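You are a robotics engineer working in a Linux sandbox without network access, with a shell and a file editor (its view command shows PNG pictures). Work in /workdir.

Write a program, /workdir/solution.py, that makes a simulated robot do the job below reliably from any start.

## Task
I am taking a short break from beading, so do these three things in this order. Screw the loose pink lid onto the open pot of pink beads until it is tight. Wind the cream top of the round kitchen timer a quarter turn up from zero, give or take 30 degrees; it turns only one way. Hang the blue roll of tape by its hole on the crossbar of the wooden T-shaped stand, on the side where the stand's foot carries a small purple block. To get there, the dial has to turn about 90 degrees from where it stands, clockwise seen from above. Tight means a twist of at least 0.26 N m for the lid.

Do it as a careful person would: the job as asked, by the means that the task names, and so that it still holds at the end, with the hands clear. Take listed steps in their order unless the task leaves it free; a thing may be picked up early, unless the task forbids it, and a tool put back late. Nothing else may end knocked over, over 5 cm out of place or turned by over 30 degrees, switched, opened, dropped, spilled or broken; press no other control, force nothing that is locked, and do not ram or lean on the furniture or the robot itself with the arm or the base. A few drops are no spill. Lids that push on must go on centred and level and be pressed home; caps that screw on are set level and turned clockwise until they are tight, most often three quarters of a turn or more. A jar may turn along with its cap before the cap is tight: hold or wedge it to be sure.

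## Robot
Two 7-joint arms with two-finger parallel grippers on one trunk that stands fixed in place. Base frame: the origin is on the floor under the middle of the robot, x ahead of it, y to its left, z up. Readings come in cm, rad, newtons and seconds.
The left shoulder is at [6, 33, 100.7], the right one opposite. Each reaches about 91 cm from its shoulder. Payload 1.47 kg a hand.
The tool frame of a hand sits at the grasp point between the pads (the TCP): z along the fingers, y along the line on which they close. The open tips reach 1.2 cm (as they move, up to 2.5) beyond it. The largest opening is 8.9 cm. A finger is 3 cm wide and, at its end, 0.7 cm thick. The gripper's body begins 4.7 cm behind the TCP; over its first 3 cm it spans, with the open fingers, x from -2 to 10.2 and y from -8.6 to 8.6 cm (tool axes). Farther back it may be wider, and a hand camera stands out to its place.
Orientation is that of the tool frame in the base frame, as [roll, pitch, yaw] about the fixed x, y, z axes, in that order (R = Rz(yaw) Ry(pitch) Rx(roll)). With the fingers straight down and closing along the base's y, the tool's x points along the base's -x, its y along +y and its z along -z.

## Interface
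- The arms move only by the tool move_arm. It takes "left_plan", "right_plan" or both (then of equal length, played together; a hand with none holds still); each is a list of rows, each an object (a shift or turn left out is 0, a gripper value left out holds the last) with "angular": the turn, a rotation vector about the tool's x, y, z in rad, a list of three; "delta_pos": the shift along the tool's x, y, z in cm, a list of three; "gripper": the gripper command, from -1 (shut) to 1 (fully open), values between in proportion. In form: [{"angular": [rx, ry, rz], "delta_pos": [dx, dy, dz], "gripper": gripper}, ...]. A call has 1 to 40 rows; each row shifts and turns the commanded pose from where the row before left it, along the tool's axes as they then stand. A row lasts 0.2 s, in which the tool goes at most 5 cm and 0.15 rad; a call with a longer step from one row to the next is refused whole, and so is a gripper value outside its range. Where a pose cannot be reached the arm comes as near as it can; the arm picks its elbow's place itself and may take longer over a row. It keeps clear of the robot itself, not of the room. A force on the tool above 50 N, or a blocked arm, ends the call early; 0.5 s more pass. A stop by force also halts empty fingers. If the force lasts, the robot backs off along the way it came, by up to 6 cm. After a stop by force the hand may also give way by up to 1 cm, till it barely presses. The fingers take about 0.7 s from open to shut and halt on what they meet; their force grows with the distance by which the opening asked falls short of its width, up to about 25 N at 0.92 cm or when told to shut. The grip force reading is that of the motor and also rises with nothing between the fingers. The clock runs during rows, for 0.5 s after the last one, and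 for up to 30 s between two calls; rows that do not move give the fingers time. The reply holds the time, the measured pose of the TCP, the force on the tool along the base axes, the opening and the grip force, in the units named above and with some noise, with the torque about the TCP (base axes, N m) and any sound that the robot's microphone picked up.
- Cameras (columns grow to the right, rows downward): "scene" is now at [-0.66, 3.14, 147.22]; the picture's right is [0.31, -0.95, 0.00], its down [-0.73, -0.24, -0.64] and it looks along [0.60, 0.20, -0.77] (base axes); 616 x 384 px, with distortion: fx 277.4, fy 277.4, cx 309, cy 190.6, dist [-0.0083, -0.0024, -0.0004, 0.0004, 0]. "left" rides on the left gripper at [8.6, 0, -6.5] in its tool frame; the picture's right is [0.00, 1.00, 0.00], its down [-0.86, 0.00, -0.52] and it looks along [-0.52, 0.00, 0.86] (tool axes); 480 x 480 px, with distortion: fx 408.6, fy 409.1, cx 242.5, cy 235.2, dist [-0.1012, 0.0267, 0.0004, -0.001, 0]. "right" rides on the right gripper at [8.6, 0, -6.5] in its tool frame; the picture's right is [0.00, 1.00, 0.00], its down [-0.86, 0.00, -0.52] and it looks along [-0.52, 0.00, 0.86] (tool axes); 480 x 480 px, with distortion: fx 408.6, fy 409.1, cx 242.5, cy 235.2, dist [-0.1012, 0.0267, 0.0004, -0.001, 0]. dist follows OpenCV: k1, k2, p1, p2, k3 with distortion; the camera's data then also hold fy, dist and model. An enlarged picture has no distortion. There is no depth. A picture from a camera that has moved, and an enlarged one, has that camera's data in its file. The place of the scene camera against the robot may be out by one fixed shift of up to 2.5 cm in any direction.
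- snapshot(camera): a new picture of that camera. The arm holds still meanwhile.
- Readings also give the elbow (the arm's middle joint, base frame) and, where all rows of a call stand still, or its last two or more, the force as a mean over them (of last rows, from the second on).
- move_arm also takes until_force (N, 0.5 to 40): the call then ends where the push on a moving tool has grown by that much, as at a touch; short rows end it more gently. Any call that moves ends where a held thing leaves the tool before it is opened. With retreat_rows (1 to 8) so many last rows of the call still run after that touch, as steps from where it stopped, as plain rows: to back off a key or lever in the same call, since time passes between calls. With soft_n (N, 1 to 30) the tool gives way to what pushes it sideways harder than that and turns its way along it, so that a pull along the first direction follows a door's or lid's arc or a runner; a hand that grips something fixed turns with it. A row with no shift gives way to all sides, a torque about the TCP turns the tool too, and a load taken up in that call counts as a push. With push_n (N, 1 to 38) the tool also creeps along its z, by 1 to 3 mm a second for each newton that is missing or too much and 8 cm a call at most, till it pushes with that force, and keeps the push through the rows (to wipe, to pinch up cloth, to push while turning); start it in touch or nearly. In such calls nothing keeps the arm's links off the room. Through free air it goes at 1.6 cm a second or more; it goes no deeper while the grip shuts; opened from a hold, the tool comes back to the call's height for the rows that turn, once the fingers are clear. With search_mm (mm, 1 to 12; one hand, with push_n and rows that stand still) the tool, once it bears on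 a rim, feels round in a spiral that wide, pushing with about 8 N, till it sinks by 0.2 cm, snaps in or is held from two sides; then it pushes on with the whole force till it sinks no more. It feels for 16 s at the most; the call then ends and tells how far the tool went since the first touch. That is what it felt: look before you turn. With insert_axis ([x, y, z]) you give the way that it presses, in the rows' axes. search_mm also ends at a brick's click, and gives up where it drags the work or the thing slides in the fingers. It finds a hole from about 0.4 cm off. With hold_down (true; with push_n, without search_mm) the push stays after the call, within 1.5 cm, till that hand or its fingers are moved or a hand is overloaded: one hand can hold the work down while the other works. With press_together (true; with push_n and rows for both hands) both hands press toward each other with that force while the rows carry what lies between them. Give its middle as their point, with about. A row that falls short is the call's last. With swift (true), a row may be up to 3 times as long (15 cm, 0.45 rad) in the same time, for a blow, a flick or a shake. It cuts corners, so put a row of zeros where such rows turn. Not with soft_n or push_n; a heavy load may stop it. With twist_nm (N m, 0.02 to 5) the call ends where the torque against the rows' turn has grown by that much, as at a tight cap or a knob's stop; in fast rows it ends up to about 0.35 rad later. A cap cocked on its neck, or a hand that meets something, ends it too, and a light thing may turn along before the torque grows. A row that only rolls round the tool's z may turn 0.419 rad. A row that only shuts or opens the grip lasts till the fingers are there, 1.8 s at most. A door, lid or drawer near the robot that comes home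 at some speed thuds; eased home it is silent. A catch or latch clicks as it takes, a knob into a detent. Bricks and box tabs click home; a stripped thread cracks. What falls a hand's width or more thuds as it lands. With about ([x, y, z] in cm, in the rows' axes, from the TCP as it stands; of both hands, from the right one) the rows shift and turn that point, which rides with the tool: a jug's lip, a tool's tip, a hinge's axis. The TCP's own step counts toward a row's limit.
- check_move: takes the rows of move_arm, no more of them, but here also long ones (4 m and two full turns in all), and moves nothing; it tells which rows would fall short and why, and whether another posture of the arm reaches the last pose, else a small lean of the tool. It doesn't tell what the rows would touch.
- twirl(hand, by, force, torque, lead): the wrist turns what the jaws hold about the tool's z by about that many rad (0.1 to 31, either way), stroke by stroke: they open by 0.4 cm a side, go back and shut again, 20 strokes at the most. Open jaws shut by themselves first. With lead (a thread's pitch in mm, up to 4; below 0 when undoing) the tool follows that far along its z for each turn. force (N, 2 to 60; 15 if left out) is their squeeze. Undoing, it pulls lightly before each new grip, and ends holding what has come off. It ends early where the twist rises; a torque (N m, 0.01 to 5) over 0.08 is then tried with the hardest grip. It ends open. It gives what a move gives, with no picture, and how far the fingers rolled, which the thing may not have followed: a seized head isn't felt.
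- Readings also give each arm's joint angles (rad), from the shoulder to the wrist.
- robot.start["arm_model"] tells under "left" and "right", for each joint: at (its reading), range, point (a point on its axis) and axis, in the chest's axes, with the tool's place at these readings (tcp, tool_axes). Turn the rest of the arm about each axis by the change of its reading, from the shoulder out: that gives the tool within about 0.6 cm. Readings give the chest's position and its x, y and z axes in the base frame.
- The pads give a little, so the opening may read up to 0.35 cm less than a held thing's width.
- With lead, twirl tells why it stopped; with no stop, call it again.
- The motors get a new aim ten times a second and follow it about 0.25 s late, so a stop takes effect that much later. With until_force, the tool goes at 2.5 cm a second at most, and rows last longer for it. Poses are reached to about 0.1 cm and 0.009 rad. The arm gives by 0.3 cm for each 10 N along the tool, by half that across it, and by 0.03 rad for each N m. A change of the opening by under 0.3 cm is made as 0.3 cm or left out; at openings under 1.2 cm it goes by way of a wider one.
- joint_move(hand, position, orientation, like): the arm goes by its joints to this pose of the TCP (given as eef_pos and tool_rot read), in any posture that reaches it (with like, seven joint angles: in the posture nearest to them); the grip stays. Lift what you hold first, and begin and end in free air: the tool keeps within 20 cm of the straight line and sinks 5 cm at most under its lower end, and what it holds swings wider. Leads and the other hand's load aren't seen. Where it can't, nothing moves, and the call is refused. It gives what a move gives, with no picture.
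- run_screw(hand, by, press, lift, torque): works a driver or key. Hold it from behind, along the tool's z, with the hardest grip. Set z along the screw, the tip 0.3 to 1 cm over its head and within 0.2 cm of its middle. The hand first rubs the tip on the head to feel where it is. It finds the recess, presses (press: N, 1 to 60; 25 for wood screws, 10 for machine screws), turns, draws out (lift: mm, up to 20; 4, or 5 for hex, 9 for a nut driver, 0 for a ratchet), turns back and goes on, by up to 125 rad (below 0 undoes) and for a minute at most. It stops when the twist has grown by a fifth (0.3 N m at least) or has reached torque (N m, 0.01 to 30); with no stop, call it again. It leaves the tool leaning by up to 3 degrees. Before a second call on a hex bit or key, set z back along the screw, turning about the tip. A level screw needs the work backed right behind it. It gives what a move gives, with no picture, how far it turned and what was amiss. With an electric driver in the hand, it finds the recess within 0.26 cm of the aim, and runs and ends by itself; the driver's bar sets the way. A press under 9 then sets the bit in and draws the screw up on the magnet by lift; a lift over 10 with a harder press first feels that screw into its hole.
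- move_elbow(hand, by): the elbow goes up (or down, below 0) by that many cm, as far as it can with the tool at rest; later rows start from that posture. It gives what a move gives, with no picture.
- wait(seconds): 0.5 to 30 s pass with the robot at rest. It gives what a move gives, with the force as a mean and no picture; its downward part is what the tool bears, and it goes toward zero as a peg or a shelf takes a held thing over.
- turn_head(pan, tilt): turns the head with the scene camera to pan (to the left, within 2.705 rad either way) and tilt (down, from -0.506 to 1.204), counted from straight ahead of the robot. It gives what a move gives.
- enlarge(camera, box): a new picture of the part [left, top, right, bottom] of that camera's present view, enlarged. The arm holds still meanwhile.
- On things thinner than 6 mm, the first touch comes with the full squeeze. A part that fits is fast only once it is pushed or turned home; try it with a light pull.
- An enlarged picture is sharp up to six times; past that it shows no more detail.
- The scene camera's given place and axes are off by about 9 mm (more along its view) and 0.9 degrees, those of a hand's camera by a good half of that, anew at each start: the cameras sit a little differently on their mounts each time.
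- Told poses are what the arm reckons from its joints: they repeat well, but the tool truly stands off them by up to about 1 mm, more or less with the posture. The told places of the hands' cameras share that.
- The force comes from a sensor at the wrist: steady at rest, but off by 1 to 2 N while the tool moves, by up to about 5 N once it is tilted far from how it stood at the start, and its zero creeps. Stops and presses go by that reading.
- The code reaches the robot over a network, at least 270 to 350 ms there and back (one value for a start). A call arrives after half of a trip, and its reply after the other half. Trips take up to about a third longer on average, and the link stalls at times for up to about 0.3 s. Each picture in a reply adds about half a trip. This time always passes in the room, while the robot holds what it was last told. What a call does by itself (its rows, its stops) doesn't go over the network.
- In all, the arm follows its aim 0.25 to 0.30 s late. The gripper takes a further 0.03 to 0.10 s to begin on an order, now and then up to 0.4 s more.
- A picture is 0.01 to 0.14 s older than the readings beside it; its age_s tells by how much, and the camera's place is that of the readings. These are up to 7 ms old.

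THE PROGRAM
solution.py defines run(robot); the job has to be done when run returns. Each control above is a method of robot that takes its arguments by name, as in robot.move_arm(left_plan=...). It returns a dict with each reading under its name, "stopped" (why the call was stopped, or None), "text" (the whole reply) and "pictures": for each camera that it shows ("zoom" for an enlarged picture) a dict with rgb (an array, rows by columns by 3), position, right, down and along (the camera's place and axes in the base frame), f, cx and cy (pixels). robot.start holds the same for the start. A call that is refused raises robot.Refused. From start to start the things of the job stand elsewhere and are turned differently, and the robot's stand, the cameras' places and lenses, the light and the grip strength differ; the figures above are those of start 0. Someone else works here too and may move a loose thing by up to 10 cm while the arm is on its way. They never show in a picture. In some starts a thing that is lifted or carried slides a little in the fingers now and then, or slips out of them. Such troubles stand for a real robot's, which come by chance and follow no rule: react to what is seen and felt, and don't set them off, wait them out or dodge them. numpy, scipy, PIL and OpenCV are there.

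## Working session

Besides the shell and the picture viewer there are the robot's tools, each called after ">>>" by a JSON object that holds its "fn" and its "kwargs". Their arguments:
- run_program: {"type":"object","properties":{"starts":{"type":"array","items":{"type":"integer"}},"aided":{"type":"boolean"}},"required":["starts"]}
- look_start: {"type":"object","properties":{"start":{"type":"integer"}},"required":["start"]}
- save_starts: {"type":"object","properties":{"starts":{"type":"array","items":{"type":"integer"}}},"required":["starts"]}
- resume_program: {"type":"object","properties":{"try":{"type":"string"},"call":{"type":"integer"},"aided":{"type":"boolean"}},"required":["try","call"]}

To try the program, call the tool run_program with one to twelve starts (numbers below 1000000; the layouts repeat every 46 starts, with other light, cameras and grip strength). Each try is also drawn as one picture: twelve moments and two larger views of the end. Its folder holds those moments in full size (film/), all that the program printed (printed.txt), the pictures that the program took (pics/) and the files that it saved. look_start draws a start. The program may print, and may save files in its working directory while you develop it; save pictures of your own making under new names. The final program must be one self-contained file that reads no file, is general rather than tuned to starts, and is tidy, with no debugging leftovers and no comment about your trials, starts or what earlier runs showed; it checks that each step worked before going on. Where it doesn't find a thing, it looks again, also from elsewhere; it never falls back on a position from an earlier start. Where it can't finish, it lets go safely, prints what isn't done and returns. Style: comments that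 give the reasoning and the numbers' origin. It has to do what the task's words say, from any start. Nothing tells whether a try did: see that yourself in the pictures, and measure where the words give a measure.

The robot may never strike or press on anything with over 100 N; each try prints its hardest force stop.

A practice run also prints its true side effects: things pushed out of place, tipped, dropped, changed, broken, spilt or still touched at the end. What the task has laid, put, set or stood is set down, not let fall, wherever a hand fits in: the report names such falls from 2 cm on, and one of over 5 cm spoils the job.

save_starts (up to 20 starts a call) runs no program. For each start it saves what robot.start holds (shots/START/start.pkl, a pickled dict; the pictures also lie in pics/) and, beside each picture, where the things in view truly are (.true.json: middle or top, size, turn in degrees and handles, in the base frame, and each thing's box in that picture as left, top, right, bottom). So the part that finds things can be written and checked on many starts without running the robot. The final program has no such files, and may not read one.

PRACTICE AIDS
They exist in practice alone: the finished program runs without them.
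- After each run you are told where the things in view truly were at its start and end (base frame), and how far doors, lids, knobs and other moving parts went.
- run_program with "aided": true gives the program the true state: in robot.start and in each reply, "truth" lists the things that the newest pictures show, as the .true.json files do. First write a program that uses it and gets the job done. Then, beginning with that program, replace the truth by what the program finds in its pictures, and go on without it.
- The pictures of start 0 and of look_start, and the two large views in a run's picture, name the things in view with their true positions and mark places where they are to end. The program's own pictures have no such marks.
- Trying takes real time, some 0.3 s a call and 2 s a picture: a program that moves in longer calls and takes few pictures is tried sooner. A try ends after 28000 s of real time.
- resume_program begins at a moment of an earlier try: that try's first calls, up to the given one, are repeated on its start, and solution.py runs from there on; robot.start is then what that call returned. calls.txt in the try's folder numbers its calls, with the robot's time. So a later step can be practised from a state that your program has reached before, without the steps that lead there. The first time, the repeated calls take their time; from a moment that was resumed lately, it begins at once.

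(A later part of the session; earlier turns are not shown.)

```bash
cd /workdir; cat src/d_body.py src/e_plans.py
```

```text
# --------------------------------------------------------------------------- moving

class Slipped(Unfinished):
    """The held thing has left the hand."""


class Body:
    """The robot's controls, with its latest readings."""

    def __init__(self, robot):
        self.robot = robot
        self.state = robot.start
        self.arms = {side: Arm(robot.start, side) for side in ("left", "right")}
        self.shut = {"left": False, "right": False}

    def call(self, control, **arguments):
        try:
            reply = getattr(self.robot, control)(**arguments)
        except self.robot.Refused as refusal:
            raise Unfinished(f"{control} was refused: {refusal}") from refusal
        if "left_eef_pos" in reply:
            self.state = reply
        return reply

    def pose(self, side):
        angles = Rotation.from_euler("xyz", self.state[side + "_tool_rot"])
        return shift(self.state[side + "_eef_pos"]) @ turn(angles.as_rotvec())

    def joints(self, side):
        return np.array(self.state[side + "_joint angles"])

    def gap(self, side):
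        return self.state[side + "_finger_gap"]

    def force(self, side):
        return np.array(self.state[side + "_ft_force"])

    def twist(self, side, centre):
        """The torque on the tool about the vertical through centre, in N m."""
        lever = (origin(self.pose(side)) - centre) / 100
        return self.state[side + "_torque"][2] + np.cross(lever, self.force(side))[2]

    def bulk(self, side):
        centres, radii = self.arms[side].balls(self.joints(side)[None], hand_balls(self.gap(side)))
        return centres[0], radii

    def rows(self, side, rows, **stops):
        """Run rows; gives the reason if they were stopped."""
        for first in range(0, len(rows), 40):
            stopped = self.call("move_arm", **{side + "_plan": rows[first:first + 40]},
                                **stops)["stopped"]
            if stopped and "left the tool" in stopped:
                raise Slipped("it slipped from the fingers")
            if stopped:
                return stopped
        return None

    def follow(self, side, waypoints, step=4.0, angle=0.14, rest=0, **stops):
        """Go straight from waypoint to waypoint, by at most step and angle in each row."""
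        poses = [self.pose(side)]
        for goal in waypoints:
            start, count = poses[-1], steps_needed(poses[-1], goal, step, angle)
            poses += [between(start, goal, k / count) for k in range(1, count + 1)]
        steps = [inverse(A) @ B for A, B in zip(poses, poses[1:])]
        rows = [{"delta_pos": origin(T).tolist(), "angular": rotvec_of(T).tolist()} for T in steps]
        return self.rows(side, rows + [{}] * rest, **stops)

    def move(self, side, *waypoints, within=0.5, **how):
        """Follow the waypoints and make sure of ending within so many cm of the last."""
        for _ in range(3):
            stopped = self.follow(side, waypoints, **how)
            if stopped:
                raise Unfinished(f"the {side} hand met something on its way")
            miss = inverse(self.pose(side)) @ waypoints[-1]
            if length(origin(miss)) < within and length(rotvec_of(miss)) < 0.04:
                return
            waypoints = waypoints[-1:]
        if length(origin(miss)) > 0.5 or length(rotvec_of(miss)) > 0.06:
            raise Unfinished(f"the {side} hand fell short of its goal")

    def reach(self, side, *waypoints, within=0.15):
        """Move in among things, slowly, stopping at 7 N: thrice the sensor's noise in motion."""
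        self.move(side, *waypoints, within=within, step=1.5, until_force=7)

    def set_down(self, side, depth):
        """Go down gently by up to depth; gives whether a touch ended that."""
        return bool(self.follow(side, [raised(self.pose(side), -depth)], step=0.2, until_force=3))

    def holds(self, side):
        return self.shut[side] and self.gap(side) > 0.8

    def grip(self, side, gap):
        self.shut[side] = gap == 0.0
        self.rows(side, [{"gripper": 2 * gap / FULL_GAP - 1}])

    def grasp(self, side, width, name):
        """Shut the hand on something that wide.  The pads give by up to 0.35 cm."""
        self.grip(side, 0.0)
        if not width - 0.45 < self.gap(side) < width + 0.35:
            raise Unfinished(f"the fingers shut at {self.gap(side):.1f} cm, not on the {name}")

    def travel(self, side, goal, room):
        """Take the empty hand to the posture goal, by its joints."""
        arm, q = self.arms[side], self.joints(side)
        for corner in joint_path(arm, q, goal, room, hand_balls(self.gap(side))):
            # Pieces of 0.9 rad, more at the wrist, keep the tool within the 20 cm of its line
            # that joint_move allows, and the arm on the path that was checked.
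            swing = np.abs(corner - q) / (0.9, 0.9, 0.9, 0.9, 1.2, 1.2, 2.0)
            pieces = math.ceil(swing.max() - 0.02)
            for k in range(1, pieces + 1):
                like = q + (corner - q) * k / pieces
                T = arm.pose(like[None])[0]
                angles = Rotation.from_matrix(T[:3, :3]).as_euler("xyz")
                if self.call("joint_move", hand=side, position=origin(T).tolist(),
                             orientation=angles.tolist(), like=like.tolist())["stopped"]:
                    raise Unfinished(f"the {side} arm met something on its way")
            q = corner


# --------------------------------------------------------------------------- ways to do the steps

HEADINGS = np.arange(24) * 15 * DEG
LOOK_BACK = 9.0      # from this far before a grasp, the thing is in the middle of the picture


def choose(arm, routes, costs, room, balls, what):
    """The best of the routes: its index, and the posture in which to begin it."""
    penalty, start = rate(arm, routes, room, balls)
    best = int(np.argmin(penalty + costs))
    if not np.isfinite(penalty + costs)[best]:
        raise Unfinished(f"found no way to {what}")
    return best, start[best]


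def viewing(point, heading, lean, distance, right=0.0, up=0.0):
    """A tool pose from which the hand's camera sees point at that distance: in the middle of
    its picture, or right and up from there by so many focal lengths."""
    ray = vec(-0.52, 0, 0.86) + right * vec(0, 1, 0) + up * vec(0.86, 0, 0.52)
    camera = vec(8.6, 0, -6.5)
    return hand_pose(point, heading, lean) @ shift(-camera - np.multiply.outer(distance, ray))


def circling_route(point, heading, lean, near):
    """Views that differ in side, slant, distance and the place in the picture, so that each of
    the six ways in which the camera may sit wrongly shows in another way."""
    views = ((50, 0, 10, 0, 0), (25, -15, 2, 0.27, 0.2), (0, 5, 1, 0, -0.1),
             (-25, -15, 2, -0.27, 0.2), (-50, -15, 7, 0, 0))
    return route_of(*(viewing(point, heading + swing * DEG, lean + slant * DEG, near + more, *place)
                      for swing, slant, more, *place in views))


# The lid.  It runs down its thread in some 260 degrees.  One hand does the first 140, in which
# the thread takes 0.035 N m and the table can hold the pot; two hands do the rest.
LID_GAP, POT_GAP, TURN_GAP = 7.0, 7.2, 6.3
RUN_DOWN = 140 * DEG
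STROKE = 60 * DEG
TIGHT = 0.38         # N m: the 0.26 asked for, with half as much again for the sensor's errors
LID_TIPS = 0.1       # the finger tips stay this far over the lid's lower edge


def lid_grasp(foot, heading, lean=0.0):
    return hand_pose(foot + LID_TIPS * UP, heading, lean, tip_reach(2 * LID_RADIUS))


def screwing_route(pot, heading):
    """Over the pot, down on it, round with the lid, and up again."""
    seat = pot + LID_LOOSE * UP
    turns = [lid_grasp(seat, heading - RUN_DOWN * k / 4) for k in range(5)]
    return route_of(ring_view(turns[0]), raised(turns[0], 2.0), *turns, raised(turns[-1], 6.0))


def lid_route(lid, pot, heading, swing):
    """Pick the lid up, and on to the pot at the height of the look at its ring."""
    pick, screwing = lid_grasp(lid, heading), screwing_route(pot, heading + swing)
    lifted = raised(pick, screwing[:, 0, 2, 3] - pick[..., 2, 3])
    return np.concatenate([route_of(backed(pick, LOOK_BACK), pick, lifted), screwing], 1)


def ring_view(seated):
    """Beside the pot, from where the held lid hides none of its ring."""
    return seated @ shift(vec(-4.7, 0, -2.4))


def flipping_route(lid, heading):
    """Turn an upturned lid over in two quarter turns, between which it stands on its rim.

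    The hand leans by 40 degrees to the camera's side, which is as low as the camera can go, and
    swings to 50 on the other.  It uses that corner of its pads which is lowest on the flat lid.
    """
    def at(height, lean, corner):
        pose = hand_pose(lid + height * UP, heading, lean * DEG, tip_reach(2 * LID_RADIUS) - 0.35)
        return pose @ shift(vec(-1.2 * corner, 0, 0))

    def quarter(start, end, corner):
        swing = [at(LID_RADIUS + 1.0, lean, corner) for lean in (40, -5, -50)]
        return at(start + 1.0, -5, 0), at(start, 40, corner), *swing, at(end, -50, corner)

    flat = LID_HEIGHT / 2
    turns = *quarter(flat, LID_RADIUS, 1), *quarter(LID_RADIUS, flat, -1)
    above = backed(lid_grasp(lid, heading), LOOK_BACK)
    return route_of(above, *turns, backed(turns[-1], 5.0), above)


def holding_route(pot, heading):
    """The steadying hand comes in low, 22 degrees off level so that its body clears the table,
    and takes the pot under its shoulder with the finger tips, out of the other hand's way."""
    grasp = hand_pose(pot + 2.6 * UP, heading, -68 * DEG, 1.5)
    return route_of(raised(backed(grasp, LOOK_BACK), 3.0), backed(grasp, 6.0), grasp)


def tightening_route(pot, heading):
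    """The turning hand leans 20 degrees away from the steadying one, and its stroke stays
    within 30 degrees of facing it, which keeps their knuckles apart."""
    seat = pot + (LID_TIGHT + 0.25) * UP
    first, middle, last = (lid_grasp(seat, heading + k * STROKE / 2, 20 * DEG) for k in (1, 0, -1))
    return route_of(backed(first, LOOK_BACK), first, middle, last, backed(last, LOOK_BACK))


def two_hand_penalties(arms, spots, room):
    """How well both hands can work on the pot at each of spots, [spot, heading]."""
    headings = np.arange(-135, 46, 15) * DEG
    pot, heading = spots[:, None], headings[None]
    penalty, _ = rate(arms["left"], holding_route(pot, heading), room, hand_balls(POT_GAP))
    turning = tightening_route(pot, heading)
    fit = np.isfinite(penalty)
    if fit.any():
        penalty[fit] += rate(arms["right"], turning[fit], room, hand_balls(TURN_GAP))[0]
    return penalty.reshape(len(spots), -1), headings


def one_hand_penalties(route, arms, spots, room):
    routes = route(spots[:, None], HEADINGS[None, ::2])
    return rate(arms["right"], routes, room, hand_balls(LID_GAP))[0].reshape(len(spots), -1).min(1)


screwing_penalties = partial(one_hand_penalties, screwing_route)
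flipping_penalties = partial(one_hand_penalties, flipping_route)


def workplace_penalties(arms, spots, room):
    """How well the whole closing can be done at each of spots."""
    penalty = two_hand_penalties(arms, spots, room)[0].min(1)
    fit = np.isfinite(penalty)
    if fit.any():
        penalty[fit] += screwing_penalties(arms, spots[fit], room)
    return penalty


# For moving the pot or the lid: its width, and how high over its foot the finger tips take it.
GRIPS = {"pot": (2 * POT_RADIUS, 2.2), "lid": (2 * LID_RADIUS, LID_TIPS)}


def moving_route(name, source, target, heading, lean):
    """The thing goes upright and 1.5 cm over the table, so that a slip would not spill it."""
    width, tips = GRIPS[name]
    tips = np.maximum(tips, 0.1 + FINGER_WIDTH / 2 * np.abs(np.sin(lean)))
    take, leave = (hand_pose(foot + vec(0, 0, tips), heading, lean, tip_reach(width))
                   for foot in (source, target))
    return route_of(backed(take, LOOK_BACK), take, raised(take, 1.5), raised(leave, 1.5), leave,
                    backed(leave, LOOK_BACK))


def track(source, targets):
    return np.linspace(*np.broadcast_arrays(source, targets), 30, axis=-2)


def bare(line, radius, room):
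    """Whether a thing has 1 cm to spare from clutter along the line, or as much as it has now."""
    spare = room.table.to_clutter(line)
    return spare.min(-1) > np.minimum(spare[..., 0] - 0.5, radius + 1.0)


def free_way(source, targets, room):
    line = track(source, targets)
    return bare(line, POT_RADIUS, room) & (room.to_things(line + 1.5 * UP).min(-1) > POT_RADIUS + 1)


# The timer.  Its scale has 60 minutes, so it runs back by 0.1 degree a second.  It is wound a
# little past the quarter, to stand near it when the tape hangs.
RUN_BACK = 0.1 * DEG
WIND = 102 * DEG
TIMER_GAP = 8.5


def winding_route(timer, heading, lean, angle):
    """The finger tips stay 0.9 cm over the timer's base, which must not be gripped."""
    tips = timer + (TIMER_BASE + 0.9) * UP
    turns = [hand_pose(tips, heading - angle * k / 4, lean, tip_reach(2 * TIMER_RADIUS))
             for k in range(5)]
    return route_of(backed(turns[0], LOOK_BACK), *turns, backed(turns[-1], 7.0))


# The tape.
HANG_AT = 5.5        # from the post: leaves 1.75 cm of bar beyond the tape and room for the hand
PICK_GAP, WALL_GAP, RELEASE_GAP = 5.6, 2.2, 3.5
LOW_CARRY = 2.5      # a roll held by its wall can tip by only 15 degrees in a fall from here
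TAPE_BALLS = np.c_[np.r_[ring(4.7, 0.7, 16), ring(4.7, 1.8, 16)], np.full(32, 0.95)]


def wall_grasp(side, lean):
    """The tool's pose in the tape's frame when it holds the wall on the tape's x axis.

    One finger goes into the hole, where its two edges meet the wall along a chord.  A leaning
    finger makes a longer chord, and its lowest corner stays 0.4 cm over the table.
    """
    sin, cos = abs(math.sin(lean)), math.cos(lean)
    tip_height = 0.4 + FINGER_WIDTH / 2 * sin
    ahead = FINGER_WIDTH / 2 * cos
    behind = FINGER_WIDTH / 2 / cos + (TAPE_WIDTH - tip_height) * sin / cos
    inner = math.sqrt(TAPE_HOLE ** 2 - ((ahead + behind) / 2) ** 2)
    along = -side * np.sign(lean) * (behind - ahead) / 2
    tip = vec((inner + TAPE_RADIUS) / 2, along, tip_height)
    return hand_pose(tip, side * math.pi / 2, lean, tip_reach(WALL_GAP))


def face_grasp(side):
    """The same for a roll that stands on its rim: from outside, by its two faces."""
    tip = vec(TAPE_HOLE - 0.2, 0, TAPE_WIDTH / 2)
    return (shift(tip) @ turn(vec(side * math.pi / 2, 0, 0))
            @ hand_pose(vec(0, 0, 0), 0, math.pi / 2, tip_reach(TAPE_WIDTH)))


def tape_grasps(tape):
    """The grasps that suit the tape as it lies, each with its cost."""
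    if tape[2, 2] < math.cos(50 * DEG):
        return [(face_grasp(side), 0.0) for side in (1, -1)]
    return [(wall_grasp(side, lean), abs(lean))
            for side in (1, -1) for lean in (-22 * DEG, 22 * DEG, -38 * DEG)]


def with_tape(grasp):
    held = np.c_[carry(inverse(grasp), TAPE_BALLS[:, :3]), TAPE_BALLS[:, 3]]
    return np.r_[hand_balls(WALL_GAP), held]


def hanging_ways():
    """Ways to present the tape to the bar, as turns in the stand's frame, and their costs.

    The hand may be on either face of the tape and anywhere round it.  As the hole is six
    times as wide as the bar, the tape may also be askew, which gives the arm more reach.
    """
    askew = [(0.0, 0.0)] + [(a * DEG, b * 45 * DEG) for a in (14, 27) for b in range(8)]
    face, clock, askew = options((1, -1), np.arange(12) * 30 * DEG, askew)
    amount, way = askew.T
    ways = (turn(vec(0, amount * np.cos(way), amount * np.sin(way)))
            @ turn(vec(0, face * math.pi / 2, 0)) @ turn(vec(0, 0, clock)))
    return ways, (amount / (16 * DEG)) ** 2


def hanging_route(stand, ways, grasp):
    """Before the bar's end, threaded on, lowered onto the bar, fingers drawn out, and away.

    The bar goes through the hole 0.6 cm off its middle, away from the finger that is in it.
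    """
    normal = ways[..., :3, 2]
    pitch = np.abs(normal[..., 2])
    sag = TAPE_HOLE * np.sqrt(1 - pitch ** 2) - TAPE_WIDTH / 2 * pitch - BAR_RADIUS

    def at(distance, drop, aside):
        middle = shift(vec(distance, 0, BAR_HEIGHT - drop))
        return stand @ middle @ ways @ shift(vec(aside, 0, -TAPE_WIDTH / 2)) @ grasp

    skew = TAPE_RADIUS * length(normal[..., 1:])
    lowered = at(HANG_AT, sag, 0)
    way_out = ways[..., :3, np.argmin(grasp[:3, 2])]      # the tape's axis nearest the fingers'
    drawn = shift(3.2 * way_out @ stand[:3, :3].T) @ lowered
    return route_of(at(BAR_REACH + 3.0 + skew, 0, 0.6), at(HANG_AT, 0, 0.6), lowered, drawn,
                    backed(drawn, 6.0))


def hanging_penalties(arm, q, routes, room, grasp):
    """Play the hanging routes from the postures q: the tape held, then the hand open."""
    threading, q = play(arm, q, routes[:, :2], room, with_tape(grasp))
    return threading + play(arm, q, routes[:, 1:], room, hand_balls(RELEASE_GAP))[0]


def final_hanging(arm, q, grasp, room):
    """The hanging route for an arm that holds the tape near the bar's end, in posture q: the
    nearest one, which is the planned one unless something has shifted, or else the best of 60."""
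    ways, costs = hanging_ways()
    routes = hanging_route(room.things["stand"], ways, grasp)
    leads = route_of(arm.pose(q[None])[0], routes[:, 0])
    for count in (1, 60):
        near = np.argsort(duration(leads))[:count]
        leading, q_before = play(arm, np.tile(q, (count, 1)), leads[near], room, with_tape(grasp))
        total = (leading + hanging_penalties(arm, q_before, routes[near], room, grasp)
                 + costs[near] + 2 * duration(leads[near]))
        if np.isfinite(total.min()):
            return routes[near[np.argmin(total)]]
    raise Unfinished("found no way to thread the tape as it is held")


def laid_flat(tape, height):
    tilt = np.arccos(np.minimum(tape[..., 2, 2], 1))
    flat = turn(unit(np.cross(tape[..., :3, 2], UP)) * tilt[..., None]) @ tape
    flat[..., :3, 3] = origin(tape) * (1, 1, 0) + (TABLE + height) * UP
    return flat


def tape_routes(before, lying, room):
    """Ways for the tape from the bar's end back to where it lies, as its frames, with costs.

    A roll that drops from a height can land on its rim and run off the table.  So it should
    cross the table flat and low and rise beside the bar; each cm up high costs 0.15.  Where
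    there is no room for that it goes straight, round the stand or over it.
    """
    stand, place = room.things["stand"], origin(lying[0])
    for part, out in ((0, 2), (0, 7), (0.4, 3), (0.7, 0)):
        spot = shift(out * stand[:3, 0]) @ laid_flat(between(before, lying, part), LOW_CARRY)
        line = np.concatenate([track(place, origin(spot)), track(origin(spot), origin(before))], 1)
        high = length((origin(before) - origin(spot))[:, :2])
        yield (route_of(before, spot, raised(lying, LOW_CARRY)),
               np.where(bare(line, TAPE_RADIUS, room), 0.15 * high, np.inf))
    lifted, top = raised(lying, 8.0), TABLE + POST_HEIGHT + 8.0
    around = shift(10 * unit((origin(between(before, lifted, 0.5)) - origin(stand)) * (1, 1, 0)))
    for via in ([between(before, lifted, 0.5)],
                [around @ between(before, lifted, part) for part in (0.35, 0.8)],
                [raised(T, top - T[..., 2, 3]) for T in (before, lifted)]):
        route = route_of(before, *via, lifted)
        yield route, 0.15 * length(np.diff(origin(route), axis=1)).sum(-1)


def duration(routes):
    """Seconds that routes take at the rows' top speed."""
    steps = inverse(routes[:, :-1]) @ routes[:, 1:]
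    return np.maximum(length(origin(steps)) / 20, length(rotvec_of(steps)) / 0.7).sum(-1)


@dataclass
class TapePlan:
    posture: np.ndarray      # at the look before the pick
    pick: np.ndarray         # the tool's pose at the pick, in the frame of the lying tape
    grasp: np.ndarray        # the same, counted from the gripped place on the wall
    carry: np.ndarray        # waypoints from the lifted tape to the bar's end
    way: np.ndarray          # one of hanging_ways

    def carrying(self, tape):
        pick = tape @ self.pick
        return [raised(pick, self.carry[0, 2, 3] - pick[2, 3]), *self.carry[1:]]

    def works(self, arm, q, tape, room):
        """Whether the arm can go through with it from the posture q."""
        pick, carrying = tape @ self.pick, self.carrying(tape)
        picking = route_of(arm.pose(q[None])[0], backed(pick, 6.0), pick, carrying[0])
        first, q = play(arm, q[None], picking, room, hand_balls(PICK_GAP))
        second, q = play(arm, q, route_of(*carrying), room, with_tape(self.grasp))
        hanging = hanging_route(room.things["stand"], self.way, self.grasp)
        return np.isfinite(first + second + hanging_penalties(arm, q, hanging, room, self.grasp))[0]


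def plan_tape(arm, tape, room):
    """Find the hanging first, as it has the least room, and then work back to the pick."""
    (ways, way_costs), least, plan = hanging_ways(), np.inf, None
    for grasp, grasp_cost in tape_grasps(tape):
        routes = hanging_route(room.things["stand"], ways, grasp)
        q, which = postures(arm, routes[:, 0])
        if not len(q):
            continue
        hanging = hanging_penalties(arm, q, routes[which], room, grasp) + way_costs[which]
        index, place = options(np.argsort(hanging)[:8], HEADINGS[::2])
        before, lying = routes[which[index], 0] @ inverse(grasp), tape @ turn(vec(0, 0, place))
        for frames, risk in tape_routes(before, lying, room):
            costs = grasp_cost + hanging[index] + risk + 0.5 * duration(frames @ grasp)
            hopeful = np.flatnonzero(costs < least)
            if not len(hopeful):
                continue
            start, back, pick = index[hopeful], frames[hopeful] @ grasp, lying[hopeful] @ grasp
            carrying, q_lifted = play(arm, q[start], back, room, with_tape(grasp))
            picking, q_look = play(arm, q_lifted, route_of(back[:, -1], pick, backed(pick, 12.0)),
                                   room, hand_balls(PICK_GAP))
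            costs = costs[hopeful] + carrying + picking
            i = int(np.argmin(costs))
            found = TapePlan(q_look[i], inverse(tape) @ pick[i], grasp, back[i, ::-1],
                             ways[which[start[i]]])
            if costs[i] < least and found.works(arm, found.posture, tape, room):
                least, plan = costs[i], found
    if plan is None:
        raise Unfinished("found no way to bring the tape to the bar")
    return plan
```

```bash
cd /workdir; cat src/f_job.py
```

```text
# --------------------------------------------------------------------------- the job

THINGS = ("stand", "pot", "lid", "timer", "tape")
LOOKOUTS = (("right", 52, -26), ("left", 52, 26), ("right", 72, -14), ("left", 72, 14))


class Job:
    def __init__(self, robot):
        self.body = Body(robot)
        self.eyes = Eyes(self.body)
        self.arms = self.body.arms
        self.things = {}
        self.table = None
        self.lid_on = False
        self.pot_home = None
        self.rings_at = 0.0      # the time at which the timer will have run down
        self.way_back = {}       # for a hand that carries something: waypoints to set it down by

    # ----- keeping track of things

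    def room(self, side):
        other = "left" if side == "right" else "right"
        # Until its camera is aligned, the head misplaces things by up to 4 cm.
        return Room(self.things, self.table, self.body.bulk(other), 0.0 if self.table else 3.0)

    def place(self, name):
        return origin(self.things[name])

    def note(self, name, sighting):
        """Take a sighting as the thing's place, unless it leaves the stand's side unknown."""
        frame = sighting.frame
        if name == "stand":
            frame = facing_purple(sighting.views[0], frame)
            if frame is None and name in self.things:
                flipped = sighting.frame[:, 0] @ self.things[name][:, 0] < 0
                frame = sighting.frame @ turn(vec(0, 0, math.pi * flipped))
        if frame is not None:
            self.things[name] = frame
        return frame is not None

    def find(self, overview, name):
        if name == "lid" and self.lid_on:
            return True
        last_seen = self.things.get(name)
        sighting = self.eyes.search(overview, self.model(name, self.lid_on), last_seen)
        if name == "pot" and not (sighting and sighting.share > Eyes.SURE):
            # After a mishap the lid may be on the pot, or off it, against expectation.
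            other = self.eyes.search(overview, self.model(name, not self.lid_on), last_seen)
            if other and other.share > Eyes.SURE:
                sighting, self.lid_on = other, not self.lid_on
                self.things.pop("lid", None)
        return sighting is not None and self.note(name, sighting)

    @staticmethod
    def model(name, lid_on):
        return "closed pot" if name == "pot" and lid_on else name

    def survey(self, *needed):
        """Look for all things with the head; for needed ones that it misses, also with the
        hands' cameras from high over the table."""
        self.park("left", "right")
        overview = self.eyes.snapshot("scene")
        missing = [name for name in THINGS if not self.find(overview, name) and name in needed]
        heading, lean = options(HEADINGS, np.array([0, 15, 30]) * DEG)
        for side, x, y in LOOKOUTS:
            if not missing:
                return
            views = route_of(viewing(vec(x, y, TABLE), heading, lean, 48.0))
            _, posture = choose(self.arms[side], views, -lean, self.room(side),
                                hand_balls(FULL_GAP), "look from above")
            self.body.travel(side, posture, self.room(side))
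            overview = self.eyes.snapshot(side)
            missing = [name for name in missing if not self.find(overview, name)]
            self.park(side)
        if missing:
            raise Unfinished(f"can't find the {missing[0]}")

    def look(self, side, name):
        """Measure a thing with the hand's camera; gives how far it is from where it was."""
        before = self.place(name)
        sighting = self.eyes.close_up(side, self.model(name, self.lid_on), self.things[name])
        if not (sighting and self.note(name, sighting)):
            raise Unfinished(f"the {name} is not seen where it should be")
        return length(self.place(name) - before)

    # ----- getting about

    def leave_start(self):
        """Nothing is known of the table yet, so both hands go aside at their greatest height."""
        for side, outward in (("left", 1), ("right", -1)):
            start = self.body.pose(side)
            high = raised(start, max(112 - start[2, 3], 0))
            aside = swung(shift(vec(34, 50 * outward, high[2, 3]) - origin(high)) @ high,
                          vec(34, 50 * outward, 0), 0.6 * outward)
            self.body.follow(side, [high, aside])
        # Tilted by 0.9 rad, the head has all of the table within the arms' reach in view.
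        self.body.call("turn_head", pan=0.0, tilt=0.9)

    def park(self, *sides):
        """Take hands out of the head camera's view, beside their own shoulders."""
        for side in sides:
            outward = 1 if side == "left" else -1
            goal = hand_pose(vec(24, 62 * outward, 112), 60 * DEG * outward)
            if length(origin(self.body.pose(side)) - origin(goal)) > 2.0:
                _, posture = choose(self.arms[side], route_of(goal), 0, Room({}),
                                    hand_balls(FULL_GAP), "park")
                posture[6] = np.clip(self.body.joints(side)[6], -2.0, 2.0)
                self.body.travel(side, posture, self.room(side))

    def approach(self, side, name, routes_for, costs, gap, room=None):
        """Go to the start of the best of the routes and look at the thing from there.  Someone
        may have moved it meanwhile, so this goes on until it is seen where the hand is.
        Gives the route's index."""
        arm, balls = self.arms[side], hand_balls(gap)
        for _ in range(4):
            others = (room or self.room(side)).without(name)
            cost = costs(self.place(name)) if callable(costs) else costs
            best, posture = choose(arm, routes_for(self.place(name)), cost, others, balls,
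                                   f"work on the {name}")
            if abs(self.body.gap(side) - gap) > 0.3:
                self.body.grip(side, gap)
            self.body.travel(side, posture, self.room(side))
            moved = self.look(side, name)
            onward = route_of(self.body.pose(side), *routes_for(self.place(name))[best])
            if moved < 2.5 and np.isfinite(
                    play(arm, self.body.joints(side)[None], onward, others, balls)[0][0]):
                return best
        raise Unfinished(f"the {name} does not stay in its place")

    def let_go(self):
        """Set down what is carried, open both hands and draw them back."""
        body = self.body
        for side in ("right", "left"):
            way = self.way_back.pop(side, None)
            try:
                if way and body.holds(side):
                    here = origin(body.pose(side))
                    legs = [to_segment(here, origin(A), origin(B)) for A, B in zip(way, way[1:])]
                    body.follow(side, way[np.argmin(legs) + 1:], step=2.5)
                    body.set_down(side, 3.5)
            except Unfinished as trouble:
                print(f"While setting down: {trouble}.")
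            if body.holds(side):
                body.grip(side, min(body.gap(side) + 2.0, FULL_GAP))
            if body.pose(side)[2, 3] < TABLE + 10:
                back = backed(body.pose(side), 7.0)
                body.follow(side, [back, raised(back, 3.0)], step=2.0)

    def calibrate(self, side, name, near):
        """Find how the hand's camera sits, from several views of one round thing, taken from
        as near as its neighbours allow."""
        heading, lean, farther = options(HEADINGS, (0, 15 * DEG, -15 * DEG), (0, 3, 6, 10))

        def routes_for(place):
            return circling_route(place + UP, heading, lean, near + farther)

        best = self.approach(side, name, routes_for, np.abs(lean) + 0.5 * farther, FULL_GAP)
        views = []
        for pose in routes_for(self.place(name))[best]:
            self.body.move(side, pose)
            views.append(self.eyes.snapshot(side))
        self.things[name] = self.eyes.calibrate(side, name, views, self.things[name])
        self.park(side)

    def get_ready(self):
        self.survey("stand", "pot", "lid", "tape")
        self.calibrate("right", "lid", 17.0)
        self.calibrate("left", "tape", 24.0)
        self.eyes.align_head(self.things)
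        self.survey("stand", "pot", "lid", "tape")
        self.table = self.eyes.table(self.things)

    # ----- the pot

    def keep_pot_home(self):
        if self.pot_home is None:
            self.pot_home = self.place("pot").copy()

    def move_thing(self, name, target):
        body = self.body
        heading, lean = options(HEADINGS, np.array([0, -15, 15, -30]) * DEG)

        def routes_for(place):
            return moving_route(name, place, target, heading, lean)

        best = self.approach("right", name, routes_for, 2 * np.abs(lean), POT_GAP)
        if not free_way(self.place(name), target[None], self.room("right").without(name))[0]:
            raise Unfinished(f"the {name}'s way is not free")
        if name == "pot":
            self.keep_pot_home()
        _, take, lifted, over, _, away = routes_for(self.place(name))[best]
        body.reach("right", take)
        body.grasp("right", GRIPS[name][0], name)
        self.way_back["right"] = [over, lifted]
        body.move("right", lifted, over, step=2.0)
        body.set_down("right", 2.5)
        del self.way_back["right"]
        body.grip("right", POT_GAP)
        body.move("right", away, step=2.5)
        self.things[name] = shift(target)
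        if self.look("right", name) > 2.0:
            raise Unfinished(f"the {name} does not stand where it was put")

    def make_room(self, name, next_work, all_work):
        """Move the pot or the lid to the nearest spot that is good for all the work on it, unless
        the next can be done where it stands.  Both are given as the penalties of spots."""
        room, source = Room(self.things, self.table).without(name), self.place(name)
        staying = next_work(self.arms, source[None], room.without("lid"))[0]
        if staying < 3.0:
            return
        spots = vec(*options(np.arange(30, 72, 2.5), np.arange(-46, 14, 2.5)), TABLE)
        spots = spots[self.table.to_unusable(spots) > POT_RADIUS + 2.5]
        spots = spots[room.to_things(spots) > POT_RADIUS + 3.0]
        spots = spots[free_way(source, spots, room)]
        spots = spots[np.argsort(length(spots - source))]
        costs = np.full(len(spots), np.inf)
        for first in range(0, len(spots), 40):
            some = spots[first:first + 40]
            costs[first:first + 40] = (all_work(self.arms, some, room.without("lid"))
                                       + 0.1 * length(some - source))
            if costs.min() < 1.5 + 0.1 * length(some[-1] - source):
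                break
        if len(spots) and costs.min() < staying:
            self.move_thing(name, spots[np.argmin(costs)])
        elif not np.isfinite(staying):
            raise Unfinished(f"there is no place where the hands can work on the {name}")

    def turn_lid_over(self):
        body = self.body
        self.make_room("lid", flipping_penalties, flipping_penalties)
        best = self.approach("right", "lid", lambda lid: flipping_route(lid, HEADINGS), 0, LID_GAP)
        _, *turns, away, above = flipping_route(self.place("lid"), HEADINGS)[best]
        for before, take, *swing, _ in (turns[:6], turns[6:]):
            body.move("right", before, step=2.0)
            body.reach("right", take)
            body.grasp("right", 2 * LID_RADIUS, "lid")
            body.move("right", *swing, step=2.0)
            body.set_down("right", 3.5)
            body.grip("right", LID_GAP)
        body.move("right", away, above, step=2.5)

    def put_lid_on(self):
        body = self.body
        self.make_room("pot", screwing_penalties, workplace_penalties)
        self.approach("right", "pot", lambda pot: screwing_route(pot, HEADINGS), 0, LID_GAP)
        heading, swing = options(HEADINGS, np.array([0, 45, -45, 90, -90]) * DEG)

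        def routes_for(lid):
            return lid_route(lid, self.place("pot"), heading, swing)

        def costs_for(lid):     # the pot is in the way only until the lid has been lifted
            room = self.room("right").without("lid")
            return 0.5 * np.abs(swing) + rate(self.arms["right"], routes_for(lid)[:, :3], room,
                                              hand_balls(LID_GAP))[0]

        for flips_left in (2, 1, 0):
            best = self.approach("right", "lid", routes_for, costs_for, LID_GAP,
                                 self.room("right").without("pot"))
            if not self.eyes.lid_upturned(self.things["lid"]):
                break
            if not flips_left:
                raise Unfinished("the lid lies upside down")
            self.turn_lid_over()
        _, pick, lifted, view, *_ = routes_for(self.place("lid"))[best]
        body.reach("right", pick, within=0.1)
        body.grasp("right", 2 * LID_RADIUS, "lid")
        in_hand = inverse(body.pose("right")) @ self.things["lid"]
        way_back = self.way_back["right"] = [raised(view, 0.5), view, lifted, raised(pick, 1.5)]
        body.move("right", lifted, view)
        try:
            self.seat_lid(in_hand, view)
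            # The push keeps the pot from spinning: at 14 N the table holds twice the thread's drag.
            seated, pot = body.pose("right"), self.place("pot")
            turns = [swung(seated, pot, -RUN_DOWN * k / 18) for k in range(1, 19)]
            body.follow("right", [seated] * 5 + turns, push_n=14)
        except Slipped:
            print("The lid slipped from the fingers near the pot.")
        del self.way_back["right"]
        body.grip("right", LID_GAP)
        body.move("right", raised(body.pose("right"), LOOK_BACK), step=2.5, within=1.0)
        state = self.eyes.lid_state(self.things["pot"])
        if state == "askew":
            self.take_lid_off(way_back)
        if state != "on":
            raise Unfinished(f"the lid is {state}")
        del self.things["lid"]
        self.lid_on = True
        self.look("right", "pot")

    def seat_lid(self, in_hand, view):
        """Set the held lid on the pot's neck, which takes it only within 1.5 mm of its middle."""
        body, landed = self.body, None
        for _ in range(4):
            held = body.pose("right")
            lid, pot = self.eyes.lid_and_pot(held @ in_hand, self.things["pot"])
            if pot is None or length(origin(pot) - self.place("pot")) > 2.0:
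                # If the thread has caught after all, the pot has come along with the lid.
                if landed is not None:
                    body.move("right", raised(landed, 2.4), step=2.0)
                    if body.set_down("right", 3.0):
                        return
                raise Unfinished("the pot is not seen where it should be")
            if lid is None or lid[2, 2] < math.cos(7 * DEG):
                raise Unfinished("the lid does not lie level in the fingers")
            seated = shift(origin(pot) + LID_LOOSE * UP - origin(lid)) @ held
            body.move("right", raised(seated, held[2, 3] - seated[2, 3]), raised(seated, 1.2),
                      within=0.06, step=2.0)
            if not body.set_down("right", 2.6):
                raise Unfinished("the lid does not meet the pot")

            # Off centre, it lands on the rim, 0.55 cm too high, and has to feel for the neck.
            # Too low, it has slid in the fingers, so that it may be on either.
            if body.pose("right")[2, 3] > seated[2, 3] + 0.25:
                body.rows("right", [{}, {}], push_n=6, search_mm=5)
            landed = body.pose("right")
            self.things["pot"] = grounded(landed @ inverse(held) @ lid)
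            if abs(landed[2, 3] - seated[2, 3]) < 0.25:
                return
            body.move("right", raised(landed, held[2, 3] - landed[2, 3]), view, step=2.0)
        raise Unfinished("the lid does not go onto the neck")

    def take_lid_off(self, way_back):
        """Lift a lid that lies loose on the pot, so that let_go takes it back to the table."""
        body, pot = self.body, self.place("pot")
        self.keep_pot_home()
        take = lid_grasp(pot + (LID_LOOSE + 0.2) * UP, heading_of(body.pose("right")[:, 0]))
        body.reach("right", take)
        body.grasp("right", 2 * LID_RADIUS, "lid")
        self.way_back["right"] = [raised(take, 2.0), *way_back[1:]]
        body.move("right", raised(take, 2.0))

    def tighten_lid(self):
        body = self.body
        self.make_room("pot", lambda *where: two_hand_penalties(*where)[0].min(1),
                       workplace_penalties)
        self.park("right")
        room = Room(self.things, self.table).without("pot")
        penalties, headings = two_hand_penalties(self.arms, self.place("pot")[None], room)
        heading = headings[self.approach(
            "left", "pot", lambda pot: holding_route(pot, headings), penalties[0], POT_GAP)]
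        body.reach("left", *holding_route(self.place("pot"), heading)[0, 1:])
        body.grasp("left", 2 * POT_RADIUS, "pot")

        # The hands are meant to work close together, so only the left arm's links count here.
        centres, radii = body.bulk("left")
        room = Room(self.things, self.table, (centres[-LINK_BALLS:], radii[-LINK_BALLS:]))
        self.approach("right", "pot", lambda pot: tightening_route(pot, heading), 0, TURN_GAP, room)
        pot = self.place("pot")
        _, first, middle, *_ = tightening_route(pot, heading)[0]
        body.reach("right", first, within=0.12)
        for _ in range(7):
            twist = self.turn_lid(first, pot)
            if twist >= TIGHT:
                break
            body.move("right", middle, first, within=0.12, step=0.5)
        body.move("right", backed(body.pose("right"), LOOK_BACK), step=2.5, within=1.0)
        self.look("right", "pot")
        self.park("right")
        body.grip("left", POT_GAP)
        body.move("left", *holding_route(pot, heading)[0, 1::-1], step=2.5)
        if twist < TIGHT:
            raise Unfinished("the lid has not come tight")

    def turn_lid(self, first, pot):
        """One stroke from the pose first; gives the twist that the lid bore at its end."""
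        body = self.body
        unloaded = body.twist("right", pot)
        body.grasp("right", 2 * LID_RADIUS, "lid")
        turned = twist = 0.0
        while turned < STROKE - 0.01 and twist < TIGHT:
            # Once the lid bears, its twist grows by 0.015 N m a degree.
            turned += (10 if twist < 0.1 else 4) * DEG
            if body.follow("right", [swung(first, pot, -turned)], angle=0.09, rest=2):
                raise Unfinished("the hand met something while turning the lid")
            twist = body.twist("right", pot) - unloaded
        body.grip("right", TURN_GAP)
        return twist

    def close_pot(self):
        self.survey("stand", "pot", "lid")
        if not self.lid_on:
            self.put_lid_on()
        self.tighten_lid()

    def return_pot(self):
        if self.pot_home is not None:
            self.survey("stand", "pot")
            if length(self.place("pot") - self.pot_home) > 2.0:
                self.move_thing("pot", self.pot_home)

    # ----- the timer

    def dial(self):
        return max(self.rings_at - self.body.state["time_s"], 0) * RUN_BACK

    def wind_timer(self):
        self.survey("stand", "timer")
        heading, lean = options(HEADINGS, np.array([0, -12, 12, -24, 24]) * DEG)
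        costs = 5 * np.abs(lean)
        while self.dial() < WIND - 6 * DEG:
            # One stroke if either arm has room for it, else shorter ones.
            choices = []
            for share, side in itertools.product((1, 2, 3), ("right", "left")):
                angle = min(WIND - self.dial(), WIND / share)
                penalty, _ = rate(self.arms[side],
                                  winding_route(self.place("timer"), heading, lean, angle),
                                  Room(self.things, self.table).without("timer"),
                                  hand_balls(TIMER_GAP))
                choices.append(((penalty + costs).min() + 3 * share, side, angle))
            _, side, angle = min(choices)
            self.park("left" if side == "right" else "right")

            def routes_for(timer):
                return winding_route(timer, heading, lean, angle)

            best = self.approach(side, "timer", routes_for, costs, TIMER_GAP)
            self.body.reach(side, routes_for(self.place("timer"))[best, 1])
            self.turn_dial(side, angle)

    def turn_dial(self, side, angle):
        body, timer = self.body, self.place("timer")
        unloaded = body.force(side)[2]
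        body.grasp(side, 2 * TIMER_RADIUS - 0.1, "timer")

        # Unpressed, the whole timer turns along.  The dial takes 0.02 N m, and 3.5 N about
        # balance that, so it is pressed on the table with over twice as much.
        depth = 0.0
        while body.force(side)[2] - unloaded < 8.0:
            if depth > 2.0:
                raise Unfinished("the timer does not bear on the table")
            body.follow(side, [raised(body.pose(side), -0.3)], rest=2)
            depth += 0.3
        pressed = body.pose(side)
        stopped = body.follow(side, [swung(pressed, timer, -angle * k / 8) for k in range(1, 9)],
                              angle=0.12, rest=2)
        wound = self.dial() - rotvec_of(body.pose(side) @ inverse(pressed))[2]
        self.rings_at = body.state["time_s"] + wound / RUN_BACK
        body.follow(side, [raised(body.pose(side), depth - 0.1)])
        body.grip(side, TIMER_GAP)
        body.move(side, backed(body.pose(side), 7.0), step=2.5, within=1.0)
        if stopped:
            raise Unfinished("the hand met something while winding")

    # ----- the tape

    def pick_tape(self):
        """Take the tape to the end of the bar; gives the plan by which that was done."""
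        body, arm = self.body, self.arms["left"]
        body.grip("left", PICK_GAP)
        for _ in range(3):
            room = self.room("left").without("tape")
            plan = plan_tape(arm, self.things["tape"], room)
            body.travel("left", plan.posture, self.room("left"))
            if self.look("left", "tape") < 2.0 and plan.works(arm, body.joints("left"),
                                                              self.things["tape"], room):
                body.move("left", backed(self.things["tape"] @ plan.pick, 6.0))
                if self.look("left", "tape") < 1.0:
                    break
                body.move("left", raised(body.pose("left"), 5.0))
        else:
            raise Unfinished("the tape does not stay in its place")
        tape = self.things["tape"]
        body.reach("left", tape @ plan.pick)
        body.grasp("left", WALL_GAP + 0.1, "tape")
        del self.things["tape"]
        self.way_back["left"] = [*plan.carrying(tape)[::-1], raised(tape @ plan.pick, 2.0)]
        body.move("left", *plan.carrying(tape), step=2.5)
        return plan

    def put_tape_on_bar(self, plan):
        """Thread the tape on as it now lies in the hand, and onto the bar as that now stands."""
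        body, held = self.body, self.body.pose("left")
        grasp = inverse(self.eyes.tape_in_hand(held @ inverse(plan.grasp))) @ held
        sighting = self.eyes.stand_moved(self.things["stand"])
        if sighting:
            self.note("stand", sighting)
        before, threaded, lowered, drawn, away = final_hanging(
            self.arms["left"], body.joints("left"), grasp, self.room("left"))
        self.way_back["left"][:0] = [threaded, before]
        body.move("left", before, within=0.3)
        try:
            body.move("left", threaded, step=1.0, until_force=4)
            body.follow("left", [raised(lowered, -0.5)], step=0.5, until_force=2.5)
        except Slipped:
            pass        # it may well hang now, so the fingers have to leave it just as carefully
        del self.way_back["left"]
        rest = shift(origin(body.pose("left")) - origin(lowered) + 0.15 * UP)
        body.grip("left", RELEASE_GAP)
        body.move("left", rest @ drawn, rest @ away, step=1.5)

    def hang_tape(self):
        self.park("left", "right")
        if self.eyes.tape_hangs(self.things["stand"]):
            return
        if self.dial() < 82 * DEG:       # after failed tries; this one may take another 10 degrees
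            self.wind_timer()
        self.survey("stand", "tape")
        heading, lean = options(HEADINGS, np.array([-10, 5, 20]) * DEG)
        self.approach("left", "stand",
                      lambda stand: route_of(viewing(stand + 9 * UP, heading, lean, 34.0)),
                      np.abs(lean + 10 * DEG), FULL_GAP)
        self.put_tape_on_bar(self.pick_tape())
        self.things["hung tape"] = self.things["stand"] @ shift(vec(HANG_AT, 0, 0))
        self.park("left")
        del self.things["hung tape"]
        if not self.eyes.tape_hangs(self.things["stand"]):
            raise Unfinished("the tape is not on the bar")

    def attempt(self, step, what):
        """Try a step, from a fresh look each time; gives whether it was done."""
        for _ in range(8):
            try:
                step()
                return True
            except Unfinished as trouble:
                print(f"While trying to {what}: {trouble}.")
            try:
                self.let_go()
            except Unfinished as trouble:
                print(f"While letting go: {trouble}.")
        return False


def run(robot):
    job = Job(robot)
    job.attempt(job.leave_start, "clear the view")
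    steps = [(job.get_ready, "find the things"), (job.close_pot, "screw the lid tight"),
             (job.return_pot, "put the pot back"), (job.wind_timer, "wind the timer"),
             (job.hang_tape, "hang up the tape")]
    while steps and job.attempt(*steps[0]):
        del steps[0]
    if steps and steps[0][0] == job.close_pot and job.attempt(*steps[1]):
        del steps[1]
    job.attempt(lambda: job.park("right", "left"), "clear the hands")
    print("Not done: " + ", ".join(what for _, what in steps) + "." if steps else "All is done.")
```

```bash
cd /workdir; ls runs | tail -12; ls runs/033_start22; cat runs/033_start22/printed.txt | tail -20; tail -40 runs/033_start22/log.txt | cut -c1-220; cat dev/x3.py; cat dev/sum.sh
```

```text
032_start104
032_start53
032_start79
032_start99
033_start1
033_start10
033_start17
033_start22
033_start25
033_start4
033_start6
033_start9
calls.txt
film
film.png
log.txt
p007_scene.pkl
p008_scene.pkl
p009_scene.pkl
p010_scene.pkl
p011_scene.pkl
p012_scene.pkl
p013_scene.pkl
p014_scene.pkl
p015_scene.pkl
p016_scene.pkl
p017_scene.pkl
p019_right.pkl
p021_right.pkl
p023_right.pkl
p025_right.pkl
p027_right.pkl
p029_right.pkl
p033_left.pkl
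p035_left.pkl
p037_left.pkl
p039_left.pkl
p041_left.pkl
p043_left.pkl
p045_scene.pkl
p046_scene.pkl
p047_scene.pkl
p048_scene.pkl
p049_scene.pkl
p050_scene.pkl
p051_scene.pkl
p052_scene.pkl
p053_scene.pkl
p054_scene.pkl
p055_scene.pkl
p056_scene.pkl
p057_scene.pkl
p058_scene.pkl
p059_scene.pkl
p060_scene.pkl
p061_scene.pkl
p062_scene.pkl
p063_scene.pkl
p064_scene.pkl
p065_scene.pkl
p066_scene.pkl
p067_scene.pkl
p070_left.pkl
p075_left.pkl
p077_left.pkl
p086_scene.pkl
p087_scene.pkl
p088_scene.pkl
p089_scene.pkl
p090_scene.pkl
p091_scene.pkl
p092_scene.pkl
p093_scene.pkl
p097_left.pkl
p102_left.pkl
p104_left.pkl
p108_left.pkl
p109_scene.pkl
p110_scene.pkl
p118_scene.pkl
p119_scene.pkl
pics
printed.txt
solution.py
table.pkl
While trying to hang: dropped on purpose.
  69   see 51 scene pot 0.95 [-0.07  0.17] moved 0.7 
  69   see 52 scene lid 1.00 [-0.04  0.18] moved 0.1 
  69   see 53 scene timer 0.98 [-0.07  0.09] moved 1.0 
  69   see 54 scene tape 0.82 [-0.14  0.03] moved 0.0 
  69    tape truth {'centre': [63.8, 47.7, 76.2], 'tilt': 0}
  69 == ready True {'pink bead pot': 150.0, 'kitchen timer': -59.0} 0.0
  69 hangs 61 False 0.00 [15.08 20.65  1.2 ]
  69   see 63 scene stand 0.82 [-0.18  0.09] moved 0.0 yaw -0
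  69   see 64 scene pot 0.93 [-0.03  0.16] moved 0.0 
  69   see 65 scene lid 1.00 [-0.04  0.18] moved 0.0 
  69   see 66 scene timer 0.96 [-0.06  0.09] moved 0.0 
  69   see 67 scene tape 0.81 [-0.13  0.04] moved 0.0 
  69    tape truth {'centre': [63.8, 47.7, 76.2], 'tilt': 0}
  93   see 70 left stand 0.82 [-0.18  0.12] moved 0.0 yaw 0
  95 tape plan [[64.0, 48.0, 83.0], [71.0, 40.0, 87.0], [79.0, 33.0, 92.0]]
 108   see 75 left tape 1.00 [-0.12  0.06] moved 0.0 
 110   see 77 left tape 0.92 [-0.14  0.08] moved 0.0 
 115 grasp left tape 2.23 27.3
 121 DROP at 0.3 [75.64 39.72 87.83]
 124 PRINT While trying to hang: dropped on purpose.
 129 hangs 87 False 0.00 [5.02 4.29 2.4 ]
 129   see 89 scene stand 0.76 [-0.13  0.05] moved 0.3 yaw 0
 129   see 90 scene pot 0.92 [-0.05  0.17] moved 0.0 
 129   see 91 scene lid 1.00 [-0.04  0.18] moved 0.0 
 129   see 92 scene timer 0.96 [-0.06  0.09] moved 0.0 
 129 FALLEN 0.84 [-0.11  0.13  0.08] tilt 13 13
 129   see 93 scene tape 0.84 [-0.01 -0.13] moved 1.9 
 129    tape truth {'centre': [71.4, 30.1, 77.4], 'tilt': 13}
 143   see 97 left stand 0.72 [-0.1   0.04] moved 0.0 yaw 1
 145 tape plan [[71.0, 30.0, 79.0], [84.0, 39.0, 78.0], [80.0, 33.0, 92.0]]
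 162 FALLEN 0.86 [-0.12  0.1   0.23] tilt 15 13
 162   see 102 left tape 0.86 [-0.05 -0.2 ] moved 0.1 
 164 FALLEN 0.89 [-0.13 -0.01 -0.05] tilt 12 13
 164   see 104 left tape 0.89 [-0.09 -0.26] moved 0.1 
 170 grasp left tape 2.23 27.4
 175 held 108 tape 0.68 slid [-0.18  0.02  0.14] tipped 0.2 err [-0.22 -0.22  0.13] tilt 89.4 true 91
 185   stop move_arm stopped in row 7 (left hand): the force on the tool changed by as much {'until_force': 2.5}
 185   at left [73.04 30.23 85.63] {'until_force': 2.5}
 193 hangs 119 True 0.57 [ 5.82 -0.06 14.  ]
 193 == hang True {'pink bead pot': 150.0, 'kitchen timer': -59.0} 0.0

_put=Job.put_tape_on_bar
def _put2(s,plan):
    Job.put_tape_on_bar=_put
    r=np.random.default_rng(int(abs(s.body.robot.start['left_eef_pos'][0])*1000)); f=r.choice([0,0,0.3,0.6])
    if f: s.body.move('left',between(plan.carry[-1],plan.carry[-2],f))
    log('DROP at',f,origin(s.body.pose('left')))
    s.body.grip('left',PICK_GAP); s.body.call('wait',seconds=1)
    raise Slipped('dropped on purpose')
Job.put_tape_on_bar=_put2
_wrap(Job,'survey',lambda s,r,*a: log('   tape truth',{k:_S['truth'].get('masking tape',{}).get(k) for k in ('centre','tilt')}))
def run(robot):
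    job=Job(robot); job.leave_start(); job.attempt(job.get_ready,'ready'); job.rings_at=2000; job.attempt(job.hang_tape,'hang')
#!/bin/bash
# short digest of runs: dev/sum.sh 028
for d in /workdir/runs/$1_start*; do
echo "$(basename $d): srch $(grep -c SEARCH $d/log.txt) potmv $(grep -c 'POT MOVED' $d/log.txt) tw $(grep stroke $d/log.txt | tail -1 | sed -E 's/.*stroke \[([^],]*),.* ([^ ]*)\] \[.*/\1..\2/') held $(grep 'held' $d/log.txt | grep -v stop | awk '{printf "%s:%s ",$4,$5}') hang $(grep hangs $d/log.txt | tail -1 | cut -c16-) low $(grep -E 'see [0-9]+ (left|right)' $d/log.txt | awk '$6<0.7{printf "%s:%s ",$5,$6}') $(grep -E 'WRONG' $d/log.txt)"
done
```

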